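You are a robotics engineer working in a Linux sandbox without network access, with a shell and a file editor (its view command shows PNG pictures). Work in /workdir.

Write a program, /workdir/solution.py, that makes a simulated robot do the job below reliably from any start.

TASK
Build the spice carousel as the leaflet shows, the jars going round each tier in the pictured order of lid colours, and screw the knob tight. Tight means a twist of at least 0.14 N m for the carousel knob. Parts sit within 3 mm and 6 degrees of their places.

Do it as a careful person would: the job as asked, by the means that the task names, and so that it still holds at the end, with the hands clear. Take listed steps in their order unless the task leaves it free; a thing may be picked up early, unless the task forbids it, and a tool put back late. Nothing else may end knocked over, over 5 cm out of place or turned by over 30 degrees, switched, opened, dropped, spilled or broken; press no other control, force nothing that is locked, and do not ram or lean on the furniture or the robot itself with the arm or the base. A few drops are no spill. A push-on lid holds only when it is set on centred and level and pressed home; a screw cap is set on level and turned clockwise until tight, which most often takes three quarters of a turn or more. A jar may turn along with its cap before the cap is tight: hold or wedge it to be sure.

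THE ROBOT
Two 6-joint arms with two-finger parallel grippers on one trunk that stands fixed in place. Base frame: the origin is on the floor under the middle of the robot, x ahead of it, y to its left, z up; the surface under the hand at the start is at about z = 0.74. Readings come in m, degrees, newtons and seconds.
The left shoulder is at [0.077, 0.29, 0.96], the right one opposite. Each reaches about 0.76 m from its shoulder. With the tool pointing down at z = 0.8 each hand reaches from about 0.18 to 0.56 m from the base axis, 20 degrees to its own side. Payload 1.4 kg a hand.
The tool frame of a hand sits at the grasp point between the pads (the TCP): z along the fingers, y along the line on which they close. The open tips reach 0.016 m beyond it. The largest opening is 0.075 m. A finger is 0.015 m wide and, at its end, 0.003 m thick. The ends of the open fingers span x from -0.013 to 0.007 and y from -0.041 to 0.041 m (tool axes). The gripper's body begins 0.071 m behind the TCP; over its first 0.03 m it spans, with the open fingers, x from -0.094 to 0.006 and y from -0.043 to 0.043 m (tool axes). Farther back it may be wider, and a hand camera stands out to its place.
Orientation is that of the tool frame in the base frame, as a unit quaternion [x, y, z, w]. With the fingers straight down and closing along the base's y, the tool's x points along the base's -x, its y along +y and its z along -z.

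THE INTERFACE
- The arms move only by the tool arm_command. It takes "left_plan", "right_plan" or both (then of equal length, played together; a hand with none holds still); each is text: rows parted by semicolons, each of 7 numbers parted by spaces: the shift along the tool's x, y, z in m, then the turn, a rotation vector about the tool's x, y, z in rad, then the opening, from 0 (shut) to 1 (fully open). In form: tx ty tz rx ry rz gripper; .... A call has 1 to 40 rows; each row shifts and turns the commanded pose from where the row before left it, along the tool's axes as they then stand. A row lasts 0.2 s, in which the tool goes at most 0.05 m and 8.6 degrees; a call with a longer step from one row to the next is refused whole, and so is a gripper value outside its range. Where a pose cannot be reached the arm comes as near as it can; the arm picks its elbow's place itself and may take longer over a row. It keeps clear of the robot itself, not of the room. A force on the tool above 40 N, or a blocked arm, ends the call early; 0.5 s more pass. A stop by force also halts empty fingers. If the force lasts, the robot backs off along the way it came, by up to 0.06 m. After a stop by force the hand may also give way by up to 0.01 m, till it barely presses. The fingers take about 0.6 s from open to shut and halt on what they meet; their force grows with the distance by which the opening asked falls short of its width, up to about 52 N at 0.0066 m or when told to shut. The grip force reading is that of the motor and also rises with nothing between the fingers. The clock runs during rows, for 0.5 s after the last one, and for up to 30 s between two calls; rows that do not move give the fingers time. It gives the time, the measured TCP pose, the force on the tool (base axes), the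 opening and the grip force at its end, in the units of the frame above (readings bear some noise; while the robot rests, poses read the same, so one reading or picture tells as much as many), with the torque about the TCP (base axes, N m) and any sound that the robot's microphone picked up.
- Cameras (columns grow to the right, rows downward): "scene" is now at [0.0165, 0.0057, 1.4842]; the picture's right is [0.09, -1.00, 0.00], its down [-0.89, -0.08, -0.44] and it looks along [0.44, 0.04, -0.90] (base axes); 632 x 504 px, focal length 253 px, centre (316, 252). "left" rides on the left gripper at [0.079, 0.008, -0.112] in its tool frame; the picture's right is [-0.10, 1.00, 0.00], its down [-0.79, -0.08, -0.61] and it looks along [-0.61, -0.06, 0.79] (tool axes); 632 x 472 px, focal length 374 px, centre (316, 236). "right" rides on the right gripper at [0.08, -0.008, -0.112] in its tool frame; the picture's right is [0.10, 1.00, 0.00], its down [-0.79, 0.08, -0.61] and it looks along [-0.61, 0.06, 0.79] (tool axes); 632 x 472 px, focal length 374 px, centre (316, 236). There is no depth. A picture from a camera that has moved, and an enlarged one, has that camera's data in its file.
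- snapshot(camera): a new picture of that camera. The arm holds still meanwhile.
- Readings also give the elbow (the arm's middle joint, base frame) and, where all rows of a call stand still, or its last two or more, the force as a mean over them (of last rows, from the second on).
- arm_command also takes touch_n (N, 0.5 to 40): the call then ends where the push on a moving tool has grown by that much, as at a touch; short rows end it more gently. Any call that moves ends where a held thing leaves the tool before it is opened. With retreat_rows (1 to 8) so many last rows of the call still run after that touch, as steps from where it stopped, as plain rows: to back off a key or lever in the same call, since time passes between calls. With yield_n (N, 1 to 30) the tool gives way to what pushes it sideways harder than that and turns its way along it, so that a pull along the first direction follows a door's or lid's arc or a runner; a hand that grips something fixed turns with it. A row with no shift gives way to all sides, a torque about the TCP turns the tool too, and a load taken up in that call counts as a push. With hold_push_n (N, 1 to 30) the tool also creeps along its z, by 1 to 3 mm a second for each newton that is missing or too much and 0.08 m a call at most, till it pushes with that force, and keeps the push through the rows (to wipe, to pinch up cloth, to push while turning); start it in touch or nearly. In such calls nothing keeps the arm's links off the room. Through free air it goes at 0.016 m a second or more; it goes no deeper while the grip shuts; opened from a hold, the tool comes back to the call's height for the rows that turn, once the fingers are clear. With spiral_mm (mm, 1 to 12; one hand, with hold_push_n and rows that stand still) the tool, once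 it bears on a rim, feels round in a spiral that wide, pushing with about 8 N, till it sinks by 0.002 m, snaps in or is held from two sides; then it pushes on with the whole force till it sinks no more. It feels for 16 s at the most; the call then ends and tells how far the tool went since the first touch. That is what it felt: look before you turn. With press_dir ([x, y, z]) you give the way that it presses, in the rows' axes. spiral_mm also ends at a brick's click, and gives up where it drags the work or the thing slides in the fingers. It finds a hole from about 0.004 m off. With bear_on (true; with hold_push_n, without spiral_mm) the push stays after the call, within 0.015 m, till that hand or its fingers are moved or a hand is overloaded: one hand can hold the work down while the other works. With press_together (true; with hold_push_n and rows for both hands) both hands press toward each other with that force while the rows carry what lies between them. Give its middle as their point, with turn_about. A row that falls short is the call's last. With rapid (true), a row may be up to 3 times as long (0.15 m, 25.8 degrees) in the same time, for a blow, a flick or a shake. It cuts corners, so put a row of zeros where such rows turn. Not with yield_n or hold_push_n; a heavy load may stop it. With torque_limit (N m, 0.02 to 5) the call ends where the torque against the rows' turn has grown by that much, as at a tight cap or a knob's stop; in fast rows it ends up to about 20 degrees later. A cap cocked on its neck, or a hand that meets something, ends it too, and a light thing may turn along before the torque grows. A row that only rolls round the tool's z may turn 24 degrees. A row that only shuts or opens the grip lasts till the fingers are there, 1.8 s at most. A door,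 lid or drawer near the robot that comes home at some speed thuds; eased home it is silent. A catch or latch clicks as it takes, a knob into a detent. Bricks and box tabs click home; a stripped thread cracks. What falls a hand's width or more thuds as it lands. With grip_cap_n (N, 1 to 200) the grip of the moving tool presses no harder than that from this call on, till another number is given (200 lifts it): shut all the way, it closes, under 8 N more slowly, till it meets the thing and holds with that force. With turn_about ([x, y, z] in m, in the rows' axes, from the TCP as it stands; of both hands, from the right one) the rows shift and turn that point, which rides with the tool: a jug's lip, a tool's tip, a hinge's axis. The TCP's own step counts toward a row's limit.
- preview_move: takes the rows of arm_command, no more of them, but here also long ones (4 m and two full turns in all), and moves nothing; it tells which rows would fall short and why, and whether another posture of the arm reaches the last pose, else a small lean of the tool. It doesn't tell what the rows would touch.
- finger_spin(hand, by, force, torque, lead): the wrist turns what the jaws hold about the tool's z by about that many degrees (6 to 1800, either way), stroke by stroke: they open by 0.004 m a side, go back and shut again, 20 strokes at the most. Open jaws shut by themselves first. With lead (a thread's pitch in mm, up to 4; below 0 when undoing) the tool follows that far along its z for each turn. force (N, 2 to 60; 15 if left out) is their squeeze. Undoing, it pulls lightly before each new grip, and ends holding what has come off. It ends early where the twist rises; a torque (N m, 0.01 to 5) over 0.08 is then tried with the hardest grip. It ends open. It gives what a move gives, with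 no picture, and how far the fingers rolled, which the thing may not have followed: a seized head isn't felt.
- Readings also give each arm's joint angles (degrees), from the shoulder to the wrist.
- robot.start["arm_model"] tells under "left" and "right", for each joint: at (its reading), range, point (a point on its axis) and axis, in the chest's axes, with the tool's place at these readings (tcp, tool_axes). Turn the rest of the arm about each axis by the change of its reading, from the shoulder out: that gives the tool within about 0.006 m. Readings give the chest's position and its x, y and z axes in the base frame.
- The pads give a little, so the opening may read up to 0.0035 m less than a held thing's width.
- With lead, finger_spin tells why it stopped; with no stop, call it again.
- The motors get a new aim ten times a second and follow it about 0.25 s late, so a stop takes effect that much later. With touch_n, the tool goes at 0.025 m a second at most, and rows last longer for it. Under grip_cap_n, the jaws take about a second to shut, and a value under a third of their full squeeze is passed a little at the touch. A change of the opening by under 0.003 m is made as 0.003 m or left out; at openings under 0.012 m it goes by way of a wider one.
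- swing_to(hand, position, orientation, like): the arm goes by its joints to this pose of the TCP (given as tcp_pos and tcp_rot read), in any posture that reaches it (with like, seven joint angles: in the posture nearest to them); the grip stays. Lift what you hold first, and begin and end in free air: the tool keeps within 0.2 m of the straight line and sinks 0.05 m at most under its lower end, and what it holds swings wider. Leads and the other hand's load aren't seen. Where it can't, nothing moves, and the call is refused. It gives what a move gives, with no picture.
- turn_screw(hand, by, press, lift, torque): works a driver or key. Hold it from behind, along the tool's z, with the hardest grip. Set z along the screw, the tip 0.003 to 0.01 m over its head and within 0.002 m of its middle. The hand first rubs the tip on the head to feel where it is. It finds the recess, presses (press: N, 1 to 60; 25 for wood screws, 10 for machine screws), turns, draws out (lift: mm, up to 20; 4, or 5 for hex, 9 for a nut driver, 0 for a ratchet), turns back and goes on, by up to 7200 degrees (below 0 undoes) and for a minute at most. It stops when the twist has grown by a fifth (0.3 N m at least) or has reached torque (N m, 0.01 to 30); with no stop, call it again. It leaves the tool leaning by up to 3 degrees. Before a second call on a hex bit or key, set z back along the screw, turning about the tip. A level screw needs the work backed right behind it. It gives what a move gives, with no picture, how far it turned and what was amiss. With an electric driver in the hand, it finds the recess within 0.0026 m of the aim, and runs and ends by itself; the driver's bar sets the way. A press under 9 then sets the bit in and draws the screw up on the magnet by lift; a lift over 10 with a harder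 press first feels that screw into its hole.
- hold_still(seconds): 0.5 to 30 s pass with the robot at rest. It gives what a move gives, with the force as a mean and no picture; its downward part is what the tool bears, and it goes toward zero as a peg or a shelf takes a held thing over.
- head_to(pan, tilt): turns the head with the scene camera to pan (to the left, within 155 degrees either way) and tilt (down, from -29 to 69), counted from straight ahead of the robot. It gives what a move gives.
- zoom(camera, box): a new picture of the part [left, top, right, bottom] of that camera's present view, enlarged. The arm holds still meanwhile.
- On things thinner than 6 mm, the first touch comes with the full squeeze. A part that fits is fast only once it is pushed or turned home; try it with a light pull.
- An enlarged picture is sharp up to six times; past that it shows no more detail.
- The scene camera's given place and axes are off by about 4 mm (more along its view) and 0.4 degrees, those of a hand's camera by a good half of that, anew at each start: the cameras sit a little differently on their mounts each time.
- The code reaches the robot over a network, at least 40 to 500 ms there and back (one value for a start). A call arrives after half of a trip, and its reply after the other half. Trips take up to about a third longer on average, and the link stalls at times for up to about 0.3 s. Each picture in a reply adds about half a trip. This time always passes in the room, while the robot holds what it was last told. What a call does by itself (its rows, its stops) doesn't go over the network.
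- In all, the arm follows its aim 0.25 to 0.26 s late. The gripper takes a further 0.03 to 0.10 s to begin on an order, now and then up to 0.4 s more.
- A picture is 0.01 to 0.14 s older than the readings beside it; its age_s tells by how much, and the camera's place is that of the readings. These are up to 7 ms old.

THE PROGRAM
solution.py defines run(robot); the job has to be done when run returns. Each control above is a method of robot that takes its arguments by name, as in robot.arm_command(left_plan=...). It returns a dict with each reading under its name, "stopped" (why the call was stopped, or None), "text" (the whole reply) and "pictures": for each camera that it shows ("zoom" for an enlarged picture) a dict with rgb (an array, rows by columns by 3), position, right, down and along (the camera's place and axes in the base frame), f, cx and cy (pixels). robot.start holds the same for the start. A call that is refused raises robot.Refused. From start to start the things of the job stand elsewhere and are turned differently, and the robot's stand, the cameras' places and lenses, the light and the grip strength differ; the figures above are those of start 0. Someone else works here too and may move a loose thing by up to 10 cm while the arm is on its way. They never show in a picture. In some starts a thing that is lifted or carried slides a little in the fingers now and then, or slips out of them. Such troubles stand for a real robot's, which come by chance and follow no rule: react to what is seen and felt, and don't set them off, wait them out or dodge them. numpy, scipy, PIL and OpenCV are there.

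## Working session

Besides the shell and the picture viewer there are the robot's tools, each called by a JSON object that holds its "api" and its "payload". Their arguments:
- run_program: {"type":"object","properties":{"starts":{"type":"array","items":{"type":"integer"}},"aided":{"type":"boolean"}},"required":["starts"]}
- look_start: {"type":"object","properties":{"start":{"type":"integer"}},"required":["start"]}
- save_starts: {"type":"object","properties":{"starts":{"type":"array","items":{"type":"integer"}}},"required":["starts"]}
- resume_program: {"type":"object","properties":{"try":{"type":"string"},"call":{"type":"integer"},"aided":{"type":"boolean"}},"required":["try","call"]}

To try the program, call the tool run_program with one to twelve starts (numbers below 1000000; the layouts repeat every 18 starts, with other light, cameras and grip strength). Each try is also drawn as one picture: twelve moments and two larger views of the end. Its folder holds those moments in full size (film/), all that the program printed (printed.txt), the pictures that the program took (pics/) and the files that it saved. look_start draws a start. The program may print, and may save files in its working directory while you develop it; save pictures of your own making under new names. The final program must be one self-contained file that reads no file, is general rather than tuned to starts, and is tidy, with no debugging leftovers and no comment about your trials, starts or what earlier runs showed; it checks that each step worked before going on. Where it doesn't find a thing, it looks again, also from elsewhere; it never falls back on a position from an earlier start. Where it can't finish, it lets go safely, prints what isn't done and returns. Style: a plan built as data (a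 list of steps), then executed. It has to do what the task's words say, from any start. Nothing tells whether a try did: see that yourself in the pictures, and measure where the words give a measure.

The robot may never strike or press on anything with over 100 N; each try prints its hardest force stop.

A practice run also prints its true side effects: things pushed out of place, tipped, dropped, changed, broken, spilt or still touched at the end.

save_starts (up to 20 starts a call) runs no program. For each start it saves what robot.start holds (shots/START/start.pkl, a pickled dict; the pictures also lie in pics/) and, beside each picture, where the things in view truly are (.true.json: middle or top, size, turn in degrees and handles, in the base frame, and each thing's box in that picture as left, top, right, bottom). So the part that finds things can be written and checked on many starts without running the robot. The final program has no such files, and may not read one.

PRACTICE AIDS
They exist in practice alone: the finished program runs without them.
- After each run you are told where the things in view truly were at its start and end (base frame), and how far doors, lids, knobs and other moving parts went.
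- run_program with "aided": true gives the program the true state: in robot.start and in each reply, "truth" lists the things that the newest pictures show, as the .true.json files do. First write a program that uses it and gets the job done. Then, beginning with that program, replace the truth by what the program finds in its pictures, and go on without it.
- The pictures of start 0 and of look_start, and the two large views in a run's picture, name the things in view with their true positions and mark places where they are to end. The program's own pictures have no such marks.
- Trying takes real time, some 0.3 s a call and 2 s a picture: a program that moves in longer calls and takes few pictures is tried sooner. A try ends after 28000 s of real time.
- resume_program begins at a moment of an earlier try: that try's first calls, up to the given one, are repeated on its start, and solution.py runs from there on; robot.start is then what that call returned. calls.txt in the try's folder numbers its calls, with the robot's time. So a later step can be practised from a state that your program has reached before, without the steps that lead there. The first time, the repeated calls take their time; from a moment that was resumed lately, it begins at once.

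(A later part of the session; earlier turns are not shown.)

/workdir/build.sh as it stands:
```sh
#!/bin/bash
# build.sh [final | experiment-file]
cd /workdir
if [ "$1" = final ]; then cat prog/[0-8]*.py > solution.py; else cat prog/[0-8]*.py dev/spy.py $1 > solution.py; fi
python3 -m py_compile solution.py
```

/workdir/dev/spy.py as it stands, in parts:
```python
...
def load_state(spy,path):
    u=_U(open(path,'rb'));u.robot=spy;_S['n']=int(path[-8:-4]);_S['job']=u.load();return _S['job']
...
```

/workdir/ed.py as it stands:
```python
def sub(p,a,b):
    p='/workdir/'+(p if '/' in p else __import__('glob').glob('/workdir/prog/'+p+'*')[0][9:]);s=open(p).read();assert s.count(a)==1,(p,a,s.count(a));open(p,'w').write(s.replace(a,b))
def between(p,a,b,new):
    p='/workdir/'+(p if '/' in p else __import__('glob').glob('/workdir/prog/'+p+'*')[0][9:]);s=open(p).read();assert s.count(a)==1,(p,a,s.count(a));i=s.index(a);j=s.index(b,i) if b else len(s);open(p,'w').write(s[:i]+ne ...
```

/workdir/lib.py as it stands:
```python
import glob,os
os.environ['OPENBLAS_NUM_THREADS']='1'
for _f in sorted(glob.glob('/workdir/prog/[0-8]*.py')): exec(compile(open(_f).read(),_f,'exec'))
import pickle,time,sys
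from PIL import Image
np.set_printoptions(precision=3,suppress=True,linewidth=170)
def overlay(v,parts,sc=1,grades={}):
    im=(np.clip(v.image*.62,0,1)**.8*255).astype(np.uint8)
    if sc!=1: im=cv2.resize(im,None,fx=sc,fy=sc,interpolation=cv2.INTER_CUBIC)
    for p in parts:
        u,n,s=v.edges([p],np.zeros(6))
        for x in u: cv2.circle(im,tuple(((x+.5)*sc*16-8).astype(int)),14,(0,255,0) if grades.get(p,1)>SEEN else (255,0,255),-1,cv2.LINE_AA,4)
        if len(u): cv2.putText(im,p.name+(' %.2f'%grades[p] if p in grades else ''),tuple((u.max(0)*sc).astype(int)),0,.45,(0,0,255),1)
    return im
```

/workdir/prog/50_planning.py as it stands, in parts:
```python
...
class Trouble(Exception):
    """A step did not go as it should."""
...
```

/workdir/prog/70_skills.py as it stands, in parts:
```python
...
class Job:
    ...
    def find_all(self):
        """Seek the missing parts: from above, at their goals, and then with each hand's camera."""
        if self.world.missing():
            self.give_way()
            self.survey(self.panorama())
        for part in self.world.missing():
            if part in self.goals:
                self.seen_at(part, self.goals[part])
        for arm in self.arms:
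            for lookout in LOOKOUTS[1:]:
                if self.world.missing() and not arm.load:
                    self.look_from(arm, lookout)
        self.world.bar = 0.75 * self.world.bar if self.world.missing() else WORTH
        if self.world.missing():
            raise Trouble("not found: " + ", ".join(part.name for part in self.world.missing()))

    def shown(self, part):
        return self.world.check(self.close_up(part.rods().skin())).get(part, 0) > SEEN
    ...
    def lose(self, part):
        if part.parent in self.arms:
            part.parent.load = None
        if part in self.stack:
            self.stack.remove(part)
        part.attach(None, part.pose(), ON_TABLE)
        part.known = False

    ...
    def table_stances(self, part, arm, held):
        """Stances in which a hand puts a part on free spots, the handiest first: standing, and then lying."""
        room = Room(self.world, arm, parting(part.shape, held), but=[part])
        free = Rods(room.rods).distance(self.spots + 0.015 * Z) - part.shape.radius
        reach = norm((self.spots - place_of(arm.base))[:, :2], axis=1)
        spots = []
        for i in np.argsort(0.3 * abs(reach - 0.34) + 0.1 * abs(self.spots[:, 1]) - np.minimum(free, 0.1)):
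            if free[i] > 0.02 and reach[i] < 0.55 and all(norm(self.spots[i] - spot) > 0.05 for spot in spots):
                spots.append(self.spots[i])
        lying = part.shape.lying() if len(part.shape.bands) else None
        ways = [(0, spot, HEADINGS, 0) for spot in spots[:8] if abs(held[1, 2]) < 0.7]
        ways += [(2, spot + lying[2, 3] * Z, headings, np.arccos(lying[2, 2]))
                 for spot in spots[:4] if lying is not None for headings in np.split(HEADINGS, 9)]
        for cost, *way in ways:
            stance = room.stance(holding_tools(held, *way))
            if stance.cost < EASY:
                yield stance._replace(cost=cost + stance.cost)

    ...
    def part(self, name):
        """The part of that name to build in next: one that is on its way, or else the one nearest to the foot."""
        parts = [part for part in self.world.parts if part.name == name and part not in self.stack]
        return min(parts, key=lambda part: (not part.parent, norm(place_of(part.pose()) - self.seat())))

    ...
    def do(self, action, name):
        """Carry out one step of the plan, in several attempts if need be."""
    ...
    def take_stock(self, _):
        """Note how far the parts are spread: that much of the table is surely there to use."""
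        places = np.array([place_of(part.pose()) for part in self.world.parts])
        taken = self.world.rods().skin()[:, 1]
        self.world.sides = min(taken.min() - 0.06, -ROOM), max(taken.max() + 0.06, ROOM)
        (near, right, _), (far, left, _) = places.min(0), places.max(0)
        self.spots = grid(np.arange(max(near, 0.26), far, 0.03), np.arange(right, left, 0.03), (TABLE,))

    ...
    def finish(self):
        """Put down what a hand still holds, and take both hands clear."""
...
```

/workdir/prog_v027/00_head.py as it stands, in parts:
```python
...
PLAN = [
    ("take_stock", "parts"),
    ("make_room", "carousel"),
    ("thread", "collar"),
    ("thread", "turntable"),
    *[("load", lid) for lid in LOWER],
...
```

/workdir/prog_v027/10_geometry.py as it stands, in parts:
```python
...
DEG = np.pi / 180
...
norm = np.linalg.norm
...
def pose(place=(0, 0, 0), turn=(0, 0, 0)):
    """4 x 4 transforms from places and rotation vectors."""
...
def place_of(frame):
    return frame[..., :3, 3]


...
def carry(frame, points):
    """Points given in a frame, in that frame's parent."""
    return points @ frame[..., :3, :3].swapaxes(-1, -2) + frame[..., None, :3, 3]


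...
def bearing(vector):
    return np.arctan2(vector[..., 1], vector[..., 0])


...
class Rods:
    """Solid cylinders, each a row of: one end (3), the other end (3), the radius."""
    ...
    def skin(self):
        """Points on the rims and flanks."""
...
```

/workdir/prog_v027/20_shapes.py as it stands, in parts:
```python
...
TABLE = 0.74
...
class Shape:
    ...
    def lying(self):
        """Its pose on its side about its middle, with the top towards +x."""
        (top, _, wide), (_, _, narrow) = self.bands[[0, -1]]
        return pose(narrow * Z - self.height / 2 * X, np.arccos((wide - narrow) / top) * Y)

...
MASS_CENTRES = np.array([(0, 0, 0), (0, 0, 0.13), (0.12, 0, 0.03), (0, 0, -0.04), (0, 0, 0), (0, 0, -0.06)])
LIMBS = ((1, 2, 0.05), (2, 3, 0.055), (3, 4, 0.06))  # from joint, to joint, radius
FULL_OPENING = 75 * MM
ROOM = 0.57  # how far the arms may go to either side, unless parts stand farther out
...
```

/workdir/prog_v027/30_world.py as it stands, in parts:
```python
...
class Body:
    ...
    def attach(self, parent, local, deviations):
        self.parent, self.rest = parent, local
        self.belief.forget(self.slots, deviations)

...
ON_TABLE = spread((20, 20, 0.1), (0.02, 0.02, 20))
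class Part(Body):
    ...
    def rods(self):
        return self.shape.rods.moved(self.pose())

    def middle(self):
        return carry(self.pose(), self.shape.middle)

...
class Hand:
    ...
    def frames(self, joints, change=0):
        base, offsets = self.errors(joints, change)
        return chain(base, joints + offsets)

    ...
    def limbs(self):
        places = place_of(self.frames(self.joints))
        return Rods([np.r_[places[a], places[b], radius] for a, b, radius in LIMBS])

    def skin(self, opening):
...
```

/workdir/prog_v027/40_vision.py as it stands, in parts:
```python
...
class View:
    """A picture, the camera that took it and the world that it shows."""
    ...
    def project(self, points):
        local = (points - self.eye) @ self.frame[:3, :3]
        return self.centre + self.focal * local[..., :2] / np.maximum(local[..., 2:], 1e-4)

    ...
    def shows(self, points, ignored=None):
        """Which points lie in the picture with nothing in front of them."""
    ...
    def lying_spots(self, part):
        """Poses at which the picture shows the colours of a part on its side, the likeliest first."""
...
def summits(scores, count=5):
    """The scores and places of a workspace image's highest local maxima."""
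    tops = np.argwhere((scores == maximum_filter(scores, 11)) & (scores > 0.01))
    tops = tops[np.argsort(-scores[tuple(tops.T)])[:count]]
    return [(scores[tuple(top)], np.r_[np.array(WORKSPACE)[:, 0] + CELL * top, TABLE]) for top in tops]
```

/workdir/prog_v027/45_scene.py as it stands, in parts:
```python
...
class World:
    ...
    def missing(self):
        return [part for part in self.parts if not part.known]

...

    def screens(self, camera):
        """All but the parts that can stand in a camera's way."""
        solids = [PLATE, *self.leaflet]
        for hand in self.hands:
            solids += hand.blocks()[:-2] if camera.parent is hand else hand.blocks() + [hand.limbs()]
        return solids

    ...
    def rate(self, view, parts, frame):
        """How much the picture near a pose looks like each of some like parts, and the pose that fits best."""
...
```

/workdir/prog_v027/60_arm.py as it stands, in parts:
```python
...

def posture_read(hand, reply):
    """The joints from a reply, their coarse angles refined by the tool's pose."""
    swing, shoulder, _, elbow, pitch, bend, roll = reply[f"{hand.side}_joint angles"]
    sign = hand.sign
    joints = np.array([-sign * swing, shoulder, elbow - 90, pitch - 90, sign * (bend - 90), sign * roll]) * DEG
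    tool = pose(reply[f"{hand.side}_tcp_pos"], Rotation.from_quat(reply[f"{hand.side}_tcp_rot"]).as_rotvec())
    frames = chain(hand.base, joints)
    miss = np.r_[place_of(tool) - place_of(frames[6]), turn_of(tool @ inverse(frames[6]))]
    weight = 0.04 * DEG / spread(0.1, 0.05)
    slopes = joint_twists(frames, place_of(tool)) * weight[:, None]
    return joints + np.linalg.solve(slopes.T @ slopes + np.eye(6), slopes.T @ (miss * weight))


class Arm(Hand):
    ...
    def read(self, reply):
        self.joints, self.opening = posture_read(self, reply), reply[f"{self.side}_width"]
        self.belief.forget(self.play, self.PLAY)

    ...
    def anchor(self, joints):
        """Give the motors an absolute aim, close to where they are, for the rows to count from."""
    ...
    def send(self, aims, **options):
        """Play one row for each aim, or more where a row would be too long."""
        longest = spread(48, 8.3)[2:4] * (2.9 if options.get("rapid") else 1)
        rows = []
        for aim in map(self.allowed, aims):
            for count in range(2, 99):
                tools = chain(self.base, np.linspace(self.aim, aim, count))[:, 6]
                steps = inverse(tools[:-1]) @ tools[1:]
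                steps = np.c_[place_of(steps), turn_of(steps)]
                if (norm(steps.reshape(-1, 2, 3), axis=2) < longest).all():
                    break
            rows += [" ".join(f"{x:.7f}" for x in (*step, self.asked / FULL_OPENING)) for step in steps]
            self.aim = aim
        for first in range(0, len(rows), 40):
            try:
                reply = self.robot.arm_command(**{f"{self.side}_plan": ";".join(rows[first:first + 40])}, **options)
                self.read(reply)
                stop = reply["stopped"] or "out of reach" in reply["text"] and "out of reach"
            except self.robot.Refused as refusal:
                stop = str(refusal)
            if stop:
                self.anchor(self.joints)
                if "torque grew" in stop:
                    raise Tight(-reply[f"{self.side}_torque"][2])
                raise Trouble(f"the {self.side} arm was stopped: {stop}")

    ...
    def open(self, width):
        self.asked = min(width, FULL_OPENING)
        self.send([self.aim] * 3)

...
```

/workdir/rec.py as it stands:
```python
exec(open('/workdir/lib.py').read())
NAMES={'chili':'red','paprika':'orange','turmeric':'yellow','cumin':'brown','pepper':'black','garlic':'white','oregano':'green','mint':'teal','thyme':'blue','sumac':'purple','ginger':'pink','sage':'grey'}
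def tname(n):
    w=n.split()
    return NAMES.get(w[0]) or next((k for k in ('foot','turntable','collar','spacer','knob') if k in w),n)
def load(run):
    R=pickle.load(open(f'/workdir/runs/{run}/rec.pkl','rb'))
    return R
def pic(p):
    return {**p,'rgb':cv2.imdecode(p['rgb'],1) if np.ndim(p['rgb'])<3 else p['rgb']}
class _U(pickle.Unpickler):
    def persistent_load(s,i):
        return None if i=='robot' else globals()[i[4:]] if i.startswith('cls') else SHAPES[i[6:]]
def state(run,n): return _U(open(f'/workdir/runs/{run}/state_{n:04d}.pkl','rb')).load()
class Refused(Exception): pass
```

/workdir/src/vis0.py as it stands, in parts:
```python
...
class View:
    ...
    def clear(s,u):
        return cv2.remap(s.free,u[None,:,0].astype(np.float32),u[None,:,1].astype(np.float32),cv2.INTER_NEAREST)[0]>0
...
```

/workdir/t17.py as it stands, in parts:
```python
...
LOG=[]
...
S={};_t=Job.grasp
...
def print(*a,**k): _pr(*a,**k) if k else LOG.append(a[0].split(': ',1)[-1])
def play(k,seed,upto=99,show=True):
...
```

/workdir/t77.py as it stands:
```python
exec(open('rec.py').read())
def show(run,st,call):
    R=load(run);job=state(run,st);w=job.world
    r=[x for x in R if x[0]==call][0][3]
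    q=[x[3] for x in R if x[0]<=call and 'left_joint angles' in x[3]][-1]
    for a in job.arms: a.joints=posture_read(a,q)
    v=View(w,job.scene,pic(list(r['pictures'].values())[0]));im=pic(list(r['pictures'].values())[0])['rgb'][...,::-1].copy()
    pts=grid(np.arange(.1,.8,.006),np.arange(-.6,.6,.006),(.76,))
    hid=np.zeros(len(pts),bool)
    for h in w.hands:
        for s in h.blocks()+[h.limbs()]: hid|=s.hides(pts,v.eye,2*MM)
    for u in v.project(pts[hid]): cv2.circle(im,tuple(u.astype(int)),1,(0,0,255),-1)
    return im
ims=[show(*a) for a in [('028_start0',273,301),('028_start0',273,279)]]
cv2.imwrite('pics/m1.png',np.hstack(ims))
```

View /workdir/pics/m1.png

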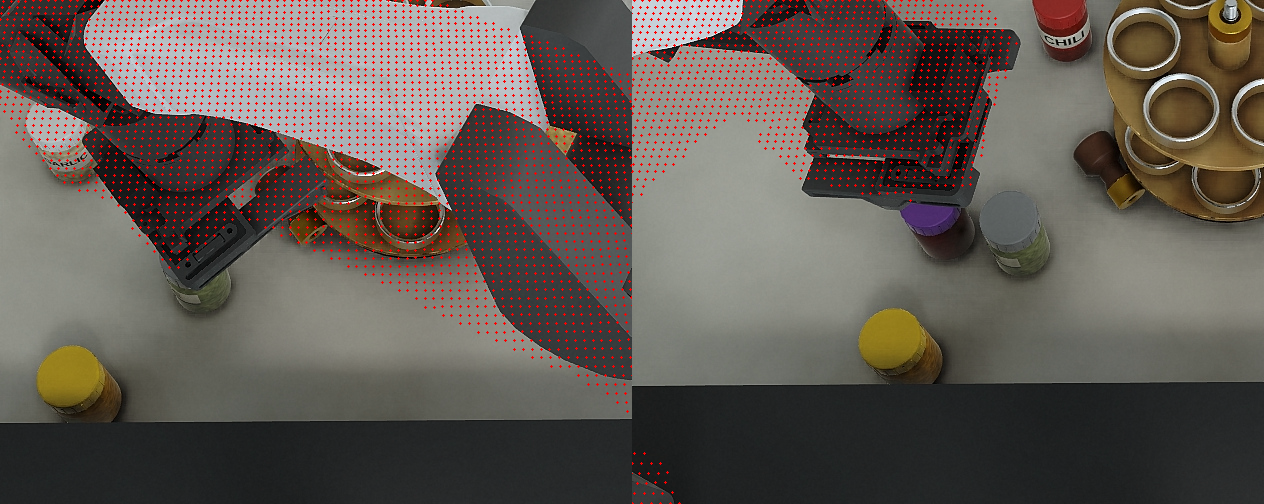

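```bash
cd /workdir && python3 - <<'EOF'
from ed import *
sub('20','''LIMBS = ((1, 2, 0.05), (2, 3, 0.055), (3, 4, 0.06))  # from joint, to joint, radius
''','''LIMBS = ((1, 0, 0.05), (2, 0, 0.055), (2, 0.06, 0.055), (3, 0, 0.06))  # from a joint, its offset there, radius
''')
sub('30','''        places = place_of(self.frames(self.joints))
        return Rods([np.r_[places[a], places[b], radius] for a, b, radius in LIMBS])
''','''        frames = self.frames(self.joints)
        return Rods([np.r_[place_of(frames[i] @ pose(offset * Z)), place_of(frames[i + 1]), radius]
                     for i, offset, radius in LIMBS])
''')
sub('45','''    def screens(self, camera):
''','''    def widen(self, margin):
        """Count on room as far to the sides as the parts reach, and a margin more."""
        taken, (right, left) = self.rods().skin()[:, 1], self.sides
        self.sides = min(taken.min() - margin, right), max(taken.max() + margin, left)

    def screens(self, camera):
''')
sub('70','''        taken = self.world.rods().skin()[:, 1]
        self.world.sides = min(taken.min() - 0.06, -ROOM), max(taken.max() + 0.06, ROOM)
''','''        self.world.widen(0.06)
''')
sub('70','''            raise Trouble("not found: " + ", ".join(part.name for part in self.world.missing()))
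''','''            raise Trouble("not found: " + ", ".join(part.name for part in self.world.missing()))
        self.world.widen(0.02)
''')
sub('60','''                stop = reply["stopped"] or "out of reach" in reply["text"] and "out of reach"
''','''                stop = reply["stopped"] or " ".join(words for words in WARNINGS if words in reply["text"])
''')
sub('60','''def posture_read(hand, reply):
''','''WARNINGS = ("out of reach", "leant on something")  # in a reply, these count as a stop


def posture_read(hand, reply):
''')
EOF
python3 t77.py; cat > t78.py <<'EOF'
__name__='x';exec(open('t17.py').read())
import copy
base=play(5,0,17,False)
for xy,yaw in (((.208,.578),149),((.224,.604),149),((.35,.58),90),((.35,.6),0),((.4,-.58),45)):
    job=S['job']=copy.deepcopy(base);p=job.part('pink');p.attach(None,pose((*xy,TABLE),yaw*DEG*Z)@p.shape.lying(),ON_TABLE)
    LOG.clear();S['name']='pink';t=time.time();job.find_all=lambda:(setattr(p,'known',True),job.world.widen(.02))
    try: job.do(*PLAN[17]);res='ok'
    except Trouble: res='FAILED'
    print(xy,yaw,res,np.round(job.world.sides,3),', '.join(LOG[:5]),flush=True)
EOF
TH=0 timeout 500 python3 t78.py
```

```text
(0.208, 0.578) 149 ok [-0.57   0.631] pink l 0.9 t-30 h-31 l90, put lying [0.38 0.36], pink l 0.0 t20 h30 l90
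(0.224, 0.604) 149 ok [-0.57   0.657] pink l 0.9 t-30 h-31 l90, put lying [0.38 0.36], pink l 0.0 t20 h30 l90
(0.35, 0.58) 90 ok [-0.57   0.633] pink l 0.6 t45 h90 l90, put lying [0.38 0.36], pink l 0.0 t-5 h10 l90
(0.35, 0.6) 0 ok [-0.57   0.639] pink l 0.8 t-5 h0 l90
(0.4, -0.58) 45 ok [-0.636  0.57 ] pink r 0.2 t-20 h45 l90
```

View /workdir/pics/m1.png

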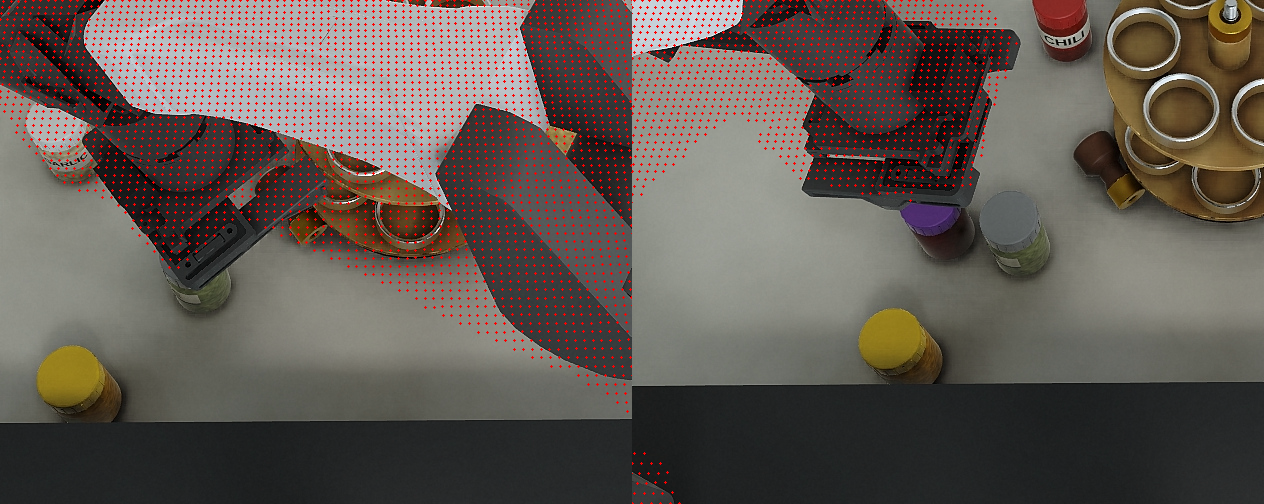

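```bash
cd /workdir && sed -n '685,747p' runs/028_start0/dev.txt | grep "choice\|bring" | cut -c1-150; grep -n "state at" runs/028_start5/dev.txt | tail -1; grep "^#85[3-6]" runs/028_start5/dev.txt | cut -c1-120
cat > dev/x11.py <<'EOF'
def experiment(robot):
    if robot.start['time_s']<600:
        job=load_state(robot,'/workdir/runs/028_start0/state_0273.pkl');steps=[PLAN[14]]
    else:
        import glob
        job=load_state(robot,sorted(glob.glob('/workdir/runs/028_start5/state_*.pkl'))[-1]);steps=[PLAN[17]]
        job.lose(job.part('pink'))
        for a in job.arms: a.read(robot.head_to(pan=0,tilt=60));a.way_out=None;a.anchor(a.joints)
    for step in steps:
        try: job.do(*step)
        except Trouble as e: print(step,e)
    job.finish()
EOF
./build.sh dev/x11.py
```

```text
   choice pink left cost 2.24 tilt -10 head -164 lift 90 slant 1 at [ 408.   -122.67  759.04]
   bring cost 0.05 tilt 80 head -80 lift 90 to [332.33  11.46 864.87]
1488:=== state at call 823 ('load', 'pink') t=1398 cpu=148
#854 view scene: turntable 0.97 turntable 0.97 knob 0.95 green 0.89 yellow 0.95 purple 0.99 brown 0.96 orange 0.99 red 0
#854 search found [] missing ['pink']
#855 1441.1s arm_command {'left_plan': 34} F[0.6, -0.4, -0.6] T[-0.01, 0.01, 0.01] w0.0 g45 
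#856 1442.0s swing_to {'hand': 'left'} F[0.0, -0.3, 0.3] T[-0.03, 0.05, -0.01] w0.0 g45 
```

{"api": "resume_program", "payload": {"try": "028_start0", "call": 273, "aided": true}}

```text
start 0: the program ran to its end; ended at 681 s after 75 calls; force stops 0; side effects: none; picture: runs/029_start0/film.png
truly, at the start (base frame, m): carousel foot middle [0.38, -0.02, 0.834], turned -90.0 degrees; jar turntable middle [0.374, 0.418, 0.76], turned 56.0 degrees; brass collar middle [0.242, 0.02, 0.746], turned 66.0 degrees; jar turntable middle [0.371, -0.383, 0.76], turned -89.0 degrees; brass collar middle [0.329, -0.216, 0.746], turned -115.0 degrees; spacer tube middle [0.307, -0.131, 0.765], turned 77.0 degrees; chili jar middle [0.462, 0.107, 0.774], turned -83.0 degrees; paprika jar middle [0.402, -0.195, 0.774], turned -13.0 degrees; turmeric jar middle [0.203, 0.199, 0.774], turned -167.0 degrees; cumin jar middle [0.252, -0.238, 0.774], turned 90.0 degrees; pepper jar middle [0.549, -0.243, 0.774], turned 37.0 degrees; garlic jar middle [0.387, 0.234, 0.774], turned -83.0 degrees; oregano jar middle [0.5, -0.166, 0.774], turned 14.0 degrees; mint jar middle [0.528, 0.042, 0.774], turned -103.0 degrees; thyme jar middle [0.542, -0.022, 0.774], turned -164.0 degrees; sumac jar middle [0.308, 0.185, 0.774], turned 95.0 degrees
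truly, at the end (base frame, m): jar turntable middle [0.38, -0.02, 0.88], turned -5.0 degrees; jar turntable middle [0.38, -0.02, 0.79], turned -33.0 degrees; brass collar middle [0.38, -0.02, 0.906], turned -125.0 degrees; chili jar middle [0.462, 0.107, 0.774], turned -83.0 degrees; paprika jar middle [0.402, -0.195, 0.774], turned -13.0 degrees; turmeric jar middle [0.203, 0.199, 0.774], turned -167.0 degrees; cumin jar middle [0.252, -0.238, 0.774], turned 90.0 degrees; pepper jar middle [0.549, -0.243, 0.774], turned 37.0 degrees; garlic jar middle [0.387, 0.235, 0.774], turned -82.0 degrees; oregano jar middle [0.5, -0.166, 0.774], turned 14.0 degrees; mint jar middle [0.528, 0.042, 0.774], turned -103.0 degrees; thyme jar middle [0.542, -0.022, 0.774], turned -164.0 degrees; sumac jar middle [0.381, 0.397, 0.774], turned -151.0 degrees; ginger jar middle [0.375, -0.132, 0.76], turned -75.0 degrees; sage jar middle [0.285, 0.13, 0.774], turned -166.0 degrees; carousel knob middle [0.38, -0.02, 0.95], turned -92.0 degrees
calls 348 t 681.1 cpu 38
```

{"api": "resume_program", "payload": {"try": "028_start5", "call": 854, "aided": true}}

```text
start 5: the program ran to its end; ended at 1844 s after 211 calls; force stops 0; side effects: none; picture: runs/030_start5/film.png
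truly, at the start (base frame, m): carousel foot middle [0.416, 0.042, 0.834], turned -94.0 degrees; jar turntable middle [0.43, 0.39, 0.76], turned -90.0 degrees; brass collar middle [0.269, 0.121, 0.746], turned -101.0 degrees; jar turntable middle [0.398, -0.421, 0.76], turned 146.0 degrees; brass collar middle [0.376, 0.177, 0.746], turned 70.0 degrees; spacer tube middle [0.27, 0.302, 0.765], turned -108.0 degrees; chili jar middle [0.294, 0.387, 0.774], turned -166.0 degrees; paprika jar middle [0.521, -0.116, 0.774], turned -142.0 degrees; turmeric jar middle [0.416, -0.11, 0.774], turned -176.0 degrees; cumin jar middle [0.511, -0.199, 0.774], turned 129.0 degrees; pepper jar middle [0.578, -0.308, 0.774], turned 95.0 degrees; garlic jar middle [0.588, 0.237, 0.774], turned 60.0 degrees; oregano jar middle [0.259, -0.214, 0.774], turned -27.0 degrees; mint jar middle [0.453, 0.206, 0.774], turned -1.0 degrees; thyme jar middle [0.261, 0.047, 0.774], turned -10.0 degrees; sumac jar middle [0.286, 0.244, 0.774], turned -11.0 degrees
truly, at the end (base frame, m): carousel foot middle [0.416, 0.042, 0.834], turned -94.0 degrees; jar turntable middle [0.416, 0.043, 0.79], turned -148.0 degrees; brass collar middle [0.416, 0.042, 0.906], turned -21.0 degrees; jar turntable middle [0.416, 0.042, 0.88], turned -140.0 degrees; chili jar middle [0.294, 0.387, 0.774], turned -166.0 degrees; paprika jar middle [0.521, -0.116, 0.774], turned -142.0 degrees; turmeric jar middle [0.416, -0.11, 0.774], turned -176.0 degrees; cumin jar middle [0.511, -0.199, 0.774], turned 129.0 degrees; pepper jar middle [0.578, -0.308, 0.774], turned 95.0 degrees; garlic jar middle [0.588, 0.237, 0.774], turned 60.0 degrees; oregano jar middle [0.259, -0.214, 0.774], turned -27.0 degrees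; mint jar middle [0.453, 0.206, 0.774], turned -1.0 degrees; thyme jar middle [0.261, 0.047, 0.774], turned -10.0 degrees; sumac jar middle [0.369, 0.197, 0.774], turned -12.0 degrees; ginger jar middle [0.359, 0.032, 0.898], turned 78.0 degrees; sage jar middle [0.396, -0.011, 0.898], turned -10.0 degrees
load pink: not found: pink
load pink: not found: pink
load pink: not found: pink
load pink: the pink jar did not go into its ring
calls 1034 t 1843.5 cpu 62
```

```bash
cd /workdir && grep "choice\|bring\|PRINT\|search found \[(" runs/030_start5/dev.txt | cut -c1-150; grep -B32 "did not go into" runs/030_start5/dev.txt | grep "belief-truth\|settle\|view" | cut -c1-230 | sed 's/belief-truth foot[^p]*//' | tail -14; python3 - <<'EOF'
import cv2,glob,numpy as np
fs=sorted(glob.glob('runs/030_start5/ov_*s.jpg'));print([f[-9:-5] for f in fs])
a=cv2.imread(fs[0]);ims=[cv2.resize(cv2.imread(f),(316,236)) for f in fs[1:5]]
cv2.imwrite('pics/m1.png',np.vstack([cv2.resize(a,(1264,504)),np.hstack(ims)]))
EOF
```

```text
#835 search found [('orange', [521.0, -114.0], '')] missing ['pink']
PRINT load pink: not found: pink
PRINT load pink: not found: pink
PRINT load pink: not found: pink
#973 search found [('pink', [208.0, 578.0], 'lying')] missing []
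   choice pink left cost 0.52 tilt 40 head 60 lift 90 slant 0 at [207.55 577.63 759.  ]
   bring cost 2.08 tilt 43 head 29 lift 90 to [410.   331.16 759.  ]
   choice pink left cost 0.17 tilt -5 head 27 lift 90 slant 0 at [418.35 332.43 759.01]
   bring cost 0.41 tilt 84 head -40 lift 90 to [359.57  45.25 864.79]
PRINT load pink: the pink jar did not go into its ring
   bring cost 0.28 tilt 84 head -20 lift 90 to [359.61  45.26 864.74]
PRINT calls 1034 t 1843.5 cpu 62
#1002 view scene: turntable 0.97 turntable 0.97 knob 0.93 yellow 0.97 purple 0.92 teal 0.96 orange 0.98 grey 0.89 blue 0.97 white 0.86 collar 0.98 foot 1.00 | missing []
      
#1005 view left: pink 0.85 knob 0.85 | missing []
      
#1007 view left: pink 0.84 turntable 0.80 knob 0.87 grey 0.60 collar 1.00 | missing []
      
      settle left err [ 0.08  0.02 -0.02 -0.27  0.08  0.02] mm [0.8  0.26 1.17] bias [ 0.04  0.01 -0.01 -0.14  0.04  0.01]
#1010 view left: turntable 0.62 pink 0.88 knob 0.88 grey 0.63 collar 1.00 | missing []
      
      settle left err [ 0.04 -0.63 -0.4  -1.27 -0.2  -0.03] mm [ 2.51 -2.93 11.64] bias [ 0.04  0.01 -0.01 -0.14  0.04  0.01]
      settle left err [ 0.01 -0.36 -0.34 -1.77 -0.22 -0.02] mm [ 2.39 -3.18 11.59] bias [ 0.04  0.01 -0.01 -0.14  0.04  0.01]
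      settle left err [-0.26  0.24 -0.34 -2.72 -0.16  0.06] mm [ 1.77 -4.97 11.64] bias [ 0.04  0.01 -0.01 -0.14  0.04  0.01]
      settle left err [ 0.12  0.15 -0.04 -2.85 -0.63  0.11] mm [ 1.57 -3.25 10.97] bias [ 0.04  0.01 -0.01 -0.14  0.04  0.01]
      settle left err [-0.   -0.53  0.14 -2.1  -0.45  0.33] mm [ 0.27 -2.63 11.21] bias [ 0.04  0.01 -0.01 -0.14  0.04  0.01]
['0835', '0838', '0841', '0844', '0847', '0850', '0855', '0858', '0861', '0864', '0867', '0877', '0880', '0883', '0886', '0889', '0892', '0897', '0900', '0903', '0906', '0909', '0919', '0922', '0925', '0928', '0931', '0934', '0939', '0942', '0945', '0948', '0951', '0961', '0964', '0967', '0970', '0973']
```

View /workdir/pics/m1.png

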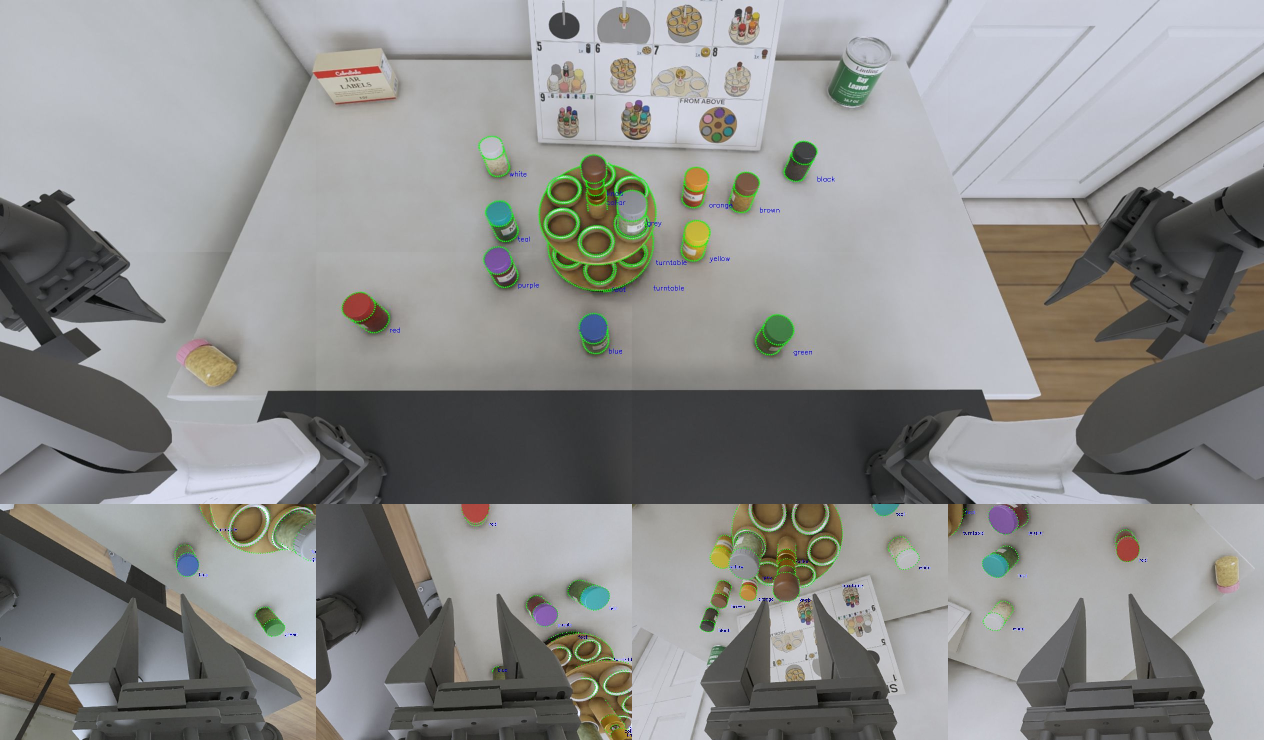

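```bash
cd /workdir && sed -n '44,62p;222,283p' prog/40_vision.py; cat > t79.py <<'EOF'
exec(open('rec.py').read())
R=load('030_start5');tiles=[pic(x[3]['pictures']['zoom']) for x in R if 827<x[0]<=835]
q=[x[3] for x in R if x[0]<=827 and 'left_joint angles' in x[3]][-1]
for ws in (.64,.7):
    WORKSPACE=((.14,.8),(-ws,ws))
    job=state('028_start5',823);w=job.world;p=job.part('pink');job.lose(p)
    for a in job.arms: a.joints=posture_read(a,q)
    v=View(w,job.scene,{**tiles[0],'rgb':np.vstack([np.hstack([t['rgb'] for t in tiles[j:j+4]]) for j in (0,4)])})
    F=list(v.lying_spots(p));near=[(i,f) for i,f in enumerate(F) if norm(carry(f,p.shape.middle)[0,:2]-(.224,.604))<.03]
    print(ws,len(F),[(i,carry(f,p.shape.middle)[0],round(bearing(f[:,2])/DEG),v.shows(carry(f,p.shape.middle)),v.rate(v,[p],f)[0] if 0 else w.rate(v,[p],f)[0]) for i,f in near[:5]])
    f=pose((.224,.604,TABLE),149*DEG*Z)@p.shape.lying();print(' true',v.shows(carry(f,p.shape.middle)),w.rate(v,[p],f)[0])
EOF
python3 t79.py
```

```text
    def __init__(self, world, camera, picture):
        self.world, self.camera, self.focal = world, camera, float(picture["f"])
        self.centre = np.array([picture["cx"], picture["cy"]]) - 0.5
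        self.image = cv2.GaussianBlur(np.asarray(picture["rgb"], np.float32), (0, 0), 0.7)
        self.screens = world.screens(camera)
        self.refresh()
        table = grid(*[np.arange(*span, 0.015) for span in WORKSPACE], (TABLE,))
        colours = self.colours(table[self.shows(table)])
        self.image /= np.median(colours if len(colours) > 20 else self.image.reshape(-1, 3), 0) + 1

    def refresh(self):
        self.frame = self.camera.pose()
        self.eye = place_of(self.frame)

    def project(self, points):
        local = (points - self.eye) @ self.frame[:3, :3]
        return self.centre + self.focal * local[..., :2] / np.maximum(local[..., 2:], 1e-4)


    def resemblance(self, part, frame):
        """From 0 to 1, how well the colours that the picture has at a pose go with a part."""
        eye, shape = place_of(inverse(frame) @ self.frame), part.shape
        facing = circle(24)[circle(24) @ eye > 0.75 * norm(eye[:2])]
        patches = [(outer(np.linspace(bottom, top, 8), Z)[:, None] + radius * facing).reshape(-1, 3)
                   for bottom, top, radius in shape.bands]
        patches = [points[~shape.rods.hides(points, eye, 0)] for points in patches]
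        if frame[2, 2] > 0.7:
            patches[:1] = [face_points(shape)]
        scores = []
        for points, colour in zip(patches, part.colours):
            points = carry(frame, points)
            points = points[self.shows(points, part)]
            if len(points) >= 5:
                scores.append(likeness(np.median(self.colours(points), 0), outer(part.shades, colour)).max())
            elif not scores:
                return 0
        return np.average(scores, weights=(2, 1)[:len(scores)]) ** 0.5

    def leaflet(self):
        """The pose of the leaflet's board, and how well its drawings match there."""
        points = carry(LEAN, np.array([(0, y, z) for y, z, _ in DRAWINGS]))
        best = (0, None)
        for heading in np.arange(-16, 17, 2) * DEG:
            for x in np.arange(0.45, 0.85, 3 * MM):
                frames = pose(grid((x,), np.arange(-0.3, 0.3, 3 * MM), (TABLE,)), heading * Z)
                scores = likeness(self.colours(carry(frames, points)), [c for *_, c in DRAWINGS]).mean(1)
                best = max(best, (scores.max(), frames[scores.argmax()]), key=lambda pair: pair[0])
        return best


def cells(height):
    """The workspace as an image of points at some height above the table."""
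    xs, ys = (np.arange(*span, CELL) for span in WORKSPACE)
    return grid(xs, ys, (TABLE + height,)).reshape(len(xs), len(ys), 3)


def face_points(shape):
    return shape.face[0] * Z + shape.face[1] * circle(8)


def peaks(strength):
    """The sub-pixel offsets and the heights of the maxima of contrast rows; other heights are 0."""
    before, middle, after = strength[:, :-2], strength[:, 1:-1], strength[:, 2:]
    top = (middle >= before) & (middle > after) & (middle > 0.2)
    steps = (np.arange(middle.shape[1]) - middle.shape[1] // 2) / 2
    return steps + top * (after - before) / 4 / np.maximum(2 * middle - before - after, 1e-6), top * middle


def slid(image, shift):
    """A workspace image in which each cell holds what lies a shift away from it."""
    matrix = np.array([(1, 0, -shift[1] / CELL), (0, 1, -shift[0] / CELL)])
    return cv2.warpAffine(image, matrix, image.shape[1::-1], borderMode=cv2.BORDER_REPLICATE)


def summits(scores, count=5):
    """The scores and places of a workspace image's highest local maxima."""
    tops = np.argwhere((scores == maximum_filter(scores, 11)) & (scores > 0.01))
    tops = tops[np.argsort(-scores[tuple(tops.T)])[:count]]
    return [(scores[tuple(top)], np.r_[np.array(WORKSPACE)[:, 0] + CELL * top, TABLE]) for top in tops]

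0.64 150 [(0, array([0.24 , 0.618, 0.759]), 60, array([ True]), array([0.])), (1, array([0.242, 0.622, 0.759]), 72, array([ True]), array([0.])), (2, array([0.236, 0.62 , 0.759]), 48, array([ True]), array([0.])), (3, array([0.234, 0.624, 0.759]), 36, array([ True]), array([0.])), (4, array([0.234, 0.624, 0.759]), 24, array([ True]), array([0.]))]
 true [ True] [0.]
0.7 150 [(0, array([0.236, 0.622, 0.759]), 72, array([ True]), array([0.])), (1, array([0.236, 0.624, 0.759]), 84, array([ True]), array([0.])), (2, array([0.238, 0.62 , 0.759]), 60, array([ True]), array([0.])), (3, array([0.236, 0.624, 0.759]), 96, array([ True]), array([0.])), (4, array([0.234, 0.622, 0.759]), 48, array([ True]), array([0.]))]
 true [ True] [0.]
```

```bash
cd /workdir && grep -n "def lying_spots" -A24 prog/40_vision.py; grep -n "def likeness" -A10 prog/40_vision.py; sed -i 's/149\*DEG\*Z/60*DEG*Z/; s/for ws in (.64,.7)/for ws in (.64,)/' t79.py; cat >> t79.py <<'EOF'
    p.attach(None,f,ON_TABLE);p.known=True;im=overlay(v,[p]);u=v.project(p.middle())[0].astype(int)
    p.attach(None,near[0][1],ON_TABLE);im2=overlay(v,[p])
    cv2.imwrite('pics/m1.png',cv2.resize(np.hstack([np.asarray(i)[u[1]-100:u[1]+100,u[0]-120:u[0]+120,::-1] for i in (im,im2)]),None,fx=2,fy=2))
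    print([round(bearing(f[:,2])/DEG) for i,f in near],[i for i,f in near])
EOF
python3 t79.py
```

```text
208:    def lying_spots(self, part):
209-        """Poses at which the picture shows the colours of a part on its side, the likeliest first."""
210-        shape = part.shape
211-        if not len(shape.bands):
212-            return []
213-        ways = circle(30)[:15 * len(shape.bands)]  # with one band, both ends look alike
214-        image, in_sight, scores = self.colours(cells(shape.radius)), self.in_sight(shape.radius), 1
215-        for (bottom, top, _), colour in zip(shape.bands, part.colours):
216-            alike = cv2.blur(likeness(image, colour) * in_sight, (7, 7))
217-            levels = np.linspace(bottom, top, 4) - shape.height / 2
218-            scores = scores * np.array([sum(slid(alike, level * way) for level in levels) / 4 for way in ways])
219-        spots = [(score, pose(place, bearing(way) * Z) @ shape.lying())
220-                 for way, sheet in zip(ways, scores) for score, place in summits(sheet)]
221-        return [frame for _, frame in sorted(spots, key=lambda spot: -spot[0])]
222-
223-    def resemblance(self, part, frame):
224-        """From 0 to 1, how well the colours that the picture has at a pose go with a part."""
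225-        eye, shape = place_of(inverse(frame) @ self.frame), part.shape
226-        facing = circle(24)[circle(24) @ eye > 0.75 * norm(eye[:2])]
227-        patches = [(outer(np.linspace(bottom, top, 8), Z)[:, None] + radius * facing).reshape(-1, 3)
228-                   for bottom, top, radius in shape.bands]
229-        patches = [points[~shape.rods.hides(points, eye, 0)] for points in patches]
230-        if frame[2, 2] > 0.7:
231-            patches[:1] = [face_points(shape)]
232-        scores = []
16:def likeness(colours, wanted):
17-    """From 0 to 1; lenient on brightness, strict on hue."""
18-    ratio = np.log((colours + 0.1) / (np.asarray(wanted, np.float32) + 0.1))
19-    light = ratio.mean(-1, keepdims=True)
20-    return np.exp(-((ratio - light) ** 2).sum(-1) / 0.08 - light[..., 0] ** 2 / 0.2)
21-
22-
23-def contrast(one, other):
24-    """From 0 to 1, for colours relative to the table's."""
25-    step = one - other
26-    light = step.mean(-1, keepdims=True)
0.64 150 [(0, array([0.24 , 0.618, 0.759]), 60, array([ True]), array([0.])), (1, array([0.242, 0.622, 0.759]), 72, array([ True]), array([0.])), (2, array([0.236, 0.62 , 0.759]), 48, array([ True]), array([0.])), (3, array([0.234, 0.624, 0.759]), 36, array([ True]), array([0.])), (4, array([0.234, 0.624, 0.759]), 24, array([ True]), array([0.]))]
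 true [ True] [0.59]
[60, 72, 48, 36, 24, 12, -84, 0, -72, -12, -48, -60, -60, -24, -36, 144, 168, 180, 156, -168, -156] [0, 1, 2, 3, 4, 25, 66, 76, 77, 82, 84, 85, 86, 88, 89, 95, 98, 100, 101, 110, 118]
```

View /workdir/pics/m1.png

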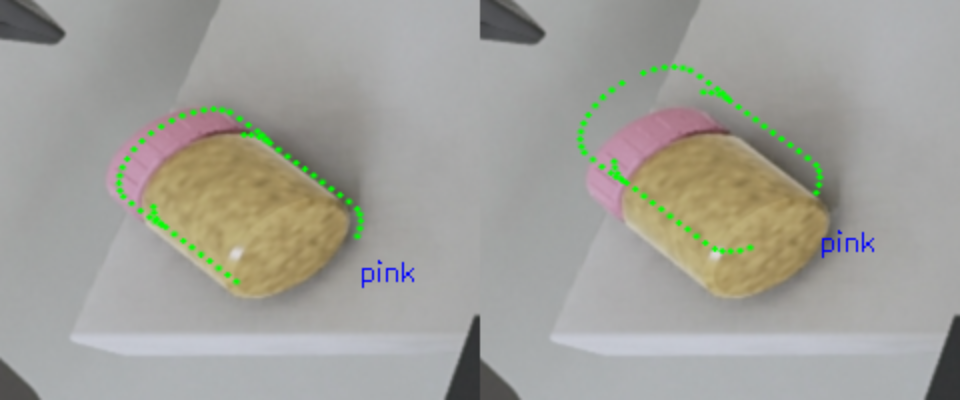

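```bash
cd /workdir && for f in t63.py t70.py t72.py; do echo "== $f"; cut -c1-210 $f | head -14; done
```

```text
== t63.py
# first panorama, offline
exec(open('rec.py').read())
L=pickle.load(open('layouts.pkl','rb'))
class Replay:
    Refused=KeyError
    def __init__(s,R): s.R=R;s.start=R[0][3];s.i=0
    def __getattr__(s,name):
        def call(**k):
            while True:
                s.i+=1
                if s.R[s.i][1]==name: break
            r=s.R[s.i][3];s.last=r;return {**r,'pictures':{c:pic(p) for c,p in r.get('pictures',{}).items()}}
        return call
for run in sys.argv[1:]:
== t70.py
# replay every later panorama search
import sys,re,glob
runs=sys.argv[1:]
exec(open('rec.py').read())
for run in runs:
    lines=open(f'runs/{run}/dev.txt').read().split('\n');R=None
    for i,l in enumerate(lines):
        m=re.match(r"#(\d+) search found (\[.*\]) missing (\[.*\])",l)
        if not m or int(m[1])<31: continue
        R=R or {n:(name,k,r) for n,name,k,r in load(run)};n=int(m[1])
        if not all(R.get(n-j,[0])[0]=='zoom' for j in range(8)): continue
        names=[x[0] for x in eval(m[2])]+eval(m[3])
        s=max([x for x in (int(f[-8:-4]) for f in glob.glob(f'runs/{run}/state_*.pkl')) if x<n],default=0)
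        if not s: continue
== t72.py
exec(open('rec.py').read())
Part.shades=property(lambda p:(1,.7,.5,.35) if p.name=='collar' else (1,))
Part.apt_to_lie=bool(int(os.environ.get("LIE",0)))
run=sys.argv[1];R=load(run);D={n:(name,k,r) for n,name,k,r in R}
s=int(sys.argv[2]);name=sys.argv[3]
_rate=World.rate
for n in map(int,sys.argv[4:]):
    job=state(run,s);w=job.world;w.bar=WORTH
    if not w.missing(): job.lose(job.part(name))
    for b in job.arms: b.read([x for m,nm,_,x in R if m<=n and 'left_tcp_pos' in x][-1])
    if D[n][0]=='zoom':
        tiles=[[pic(D[n-7+4*j+i][2]['pictures']['zoom']) for i in range(4)] for j in range(2)]
        v=View(w,job.scene,{**tiles[0][0],'rgb':np.vstack([np.hstack([t['rgb'] for t in row]) for row in tiles])});w.check(v)
    else:
```

```bash
cd /workdir && tail -n +15 t70.py | cut -c1-260; tail -n +15 t63.py | cut -c1-260; export OMP_NUM_THREADS=1; RUNS=$(ls runs | grep -E '^026'); (timeout 560 python3 t70.py $(echo $RUNS | cut -d' ' -f1-6) > /tmp/old_a.txt 2>&1 & timeout 560 python3 t70.py $(echo $RUNS | cut -d' ' -f7-12) > /tmp/old_b.txt 2>&1; wait); cat /tmp/old_[ab].txt | wc -l; head -3 /tmp/old_a.txt | cut -c1-200
```

```text
        job=state(run,s);w=job.world;w.bar=WORTH
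        for a in job.arms: a.read([R[q][2] for q in R if q<=n and 'left_tcp_pos' in R[q][2]][-1])
        tiles=[[pic(R[n-7+4*j+i][2]['pictures']['zoom']) for i in range(4)] for j in range(2)]
        ps=[job.part(x) for x in names if [p for p in w.parts if p.name==x and p not in job.stack]]
        for p in ps: job.lose(p)
        v=View(w,job.scene,{**tiles[0][0],'rgb':np.vstack([np.hstack([t['rgb'] for t in row]) for row in tiles])});w.check(v)
        best={};_rate=World.rate
        def rate(w,view,parts,frame):
            r=_rate(w,view,parts,frame)
            for p,x in zip(parts,r[0]): best[p.name]=max(best.get(p.name,0),x)
            return r
        World.rate=rate;w.search(v);World.rate=_rate
        T=[t for q in range(n-7,n+1) for t in R[q][2].get('truth',[])]
        for p in ps:
            d=min([norm(p.middle()[0]-t['centre']) for t in T if tname(t['name'])==p.name],default=9)
            print(run[-2:],n,p.name,p.known,'up' if p.upright() else 'lying','w%.2f'%best.get(p.name,0),'d%.0f'%(d/MM),end=' | ',flush=True)
        if run.endswith('86') and n>60: break
    print()
    R=load(run);rb=Replay(R);job=Job(rb);k=int(run.split('start')[1])%18;t=time.time()
    h=next(r for n,name,_,r in R if name=='head_to')
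    for a in job.arms: a.read(h)
    try: job.overview(0,60)
    except Exception as e: print(run,'ERR',repr(e));continue
    w=job.world;bad=[]
    off=place_of(w.foot.pose())-place_of(L[k]['parts'][0][1])
    for p in w.known():
        d=min(norm((p.middle()[0]-carry(T,p.shape.middle)[0]-off)) for n,T in L[k]['parts'] if n==p.name)
        if d>4*MM or p.upright()==(p.name=='knob'): bad.append((p.name,round(d/MM),p.upright()))
    print(run,'%.0fs'%(time.time()-t),'missing',[p.name for p in w.missing()],'bad',bad,flush=True)
38
Traceback (most recent call last):
  File "/workdir/t70.py", line 26, in <module>
    World.rate=rate;w.search(v);World.rate=_rate
```

```bash
cd /workdir && tail -2 /tmp/old_a.txt | cut -c1-200; sed -i "s/^exec(open('rec.py').read())/exec(open('rec.py').read())\nPart.shades=property(lambda p:(1,.7,.5,.35) if p.name=='collar' else (1,));Part.apt_to_lie=True/" t70.py
export OMP_NUM_THREADS=1; RUNS=$(ls runs | grep -E '^026'); both(){ (timeout 280 python3 t70.py $(echo $RUNS | cut -d' ' -f1-6) > /tmp/$1_a.txt 2>&1 & timeout 280 python3 t70.py $(echo $RUNS | cut -d' ' -f7-12) > /tmp/$1_b.txt 2>&1; wait); }
both old
python3 - <<'EOF'
from ed import *
sub('40','''        spots = [(score, pose(place, bearing(way) * Z) @ shape.lying())
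                 for way, sheet in zip(ways, scores) for score, place in summits(sheet)]
''','''        spots = []
        for way, sheet in zip(ways, scores):
            for score, place in summits(sheet):
                sight = self.eye - place
                parallax = shape.radius * (sight @ way) / norm(np.cross(sight, way))  # of the flank that shows
                spots.append((score, pose(place + parallax * way, bearing(way) * Z) @ shape.lying()))
''')
EOF
both new
python3 - <<'EOF'
rd=lambda t:[x.strip() for s in 'ab' for x in open(f'/tmp/{t}_{s}.txt').read().replace('\n','').split('|') if x.strip()]
o,n=rd('old'),rd('new');print(len(o),len(n),sum('lying' in x for x in n))
for a,b in zip(o,n):
    if a!=b: print(a[:60],'->',' '.join(b.split()[3:])[:60])
EOF
python3 t79.py | head -1 | cut -c1-200
```

```text
                                                                     ^^^^^^^^^^^
AttributeError: 'Part' object has no attribute 'shades'. Did you mean: 'shape'?
64 64 13
95 231 yellow False lying w0.17 d19 -> True lying w0.42 d4
95 340 orange True lying w0.59 d4 -> True lying w0.57 d4
96 346 knob True lying w0.68 d9000 -> True lying w0.67 d9000
99 284 collar False lying w0.22 d13 -> False lying w0.07 d12
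99 326 collar False lying w0.25 d13 -> False lying w0.12 d12
99 368 collar False lying w0.15 d13 -> False lying w0.10 d12
0.64 150 [(0, array([0.232, 0.603, 0.759]), 60, array([ True]), array([0.588])), (1, array([0.237, 0.605, 0.759]), 72, array([ True]), array([0.201])), (2, array([0.226, 0.609, 0.759]), 48, array([ Tr
```

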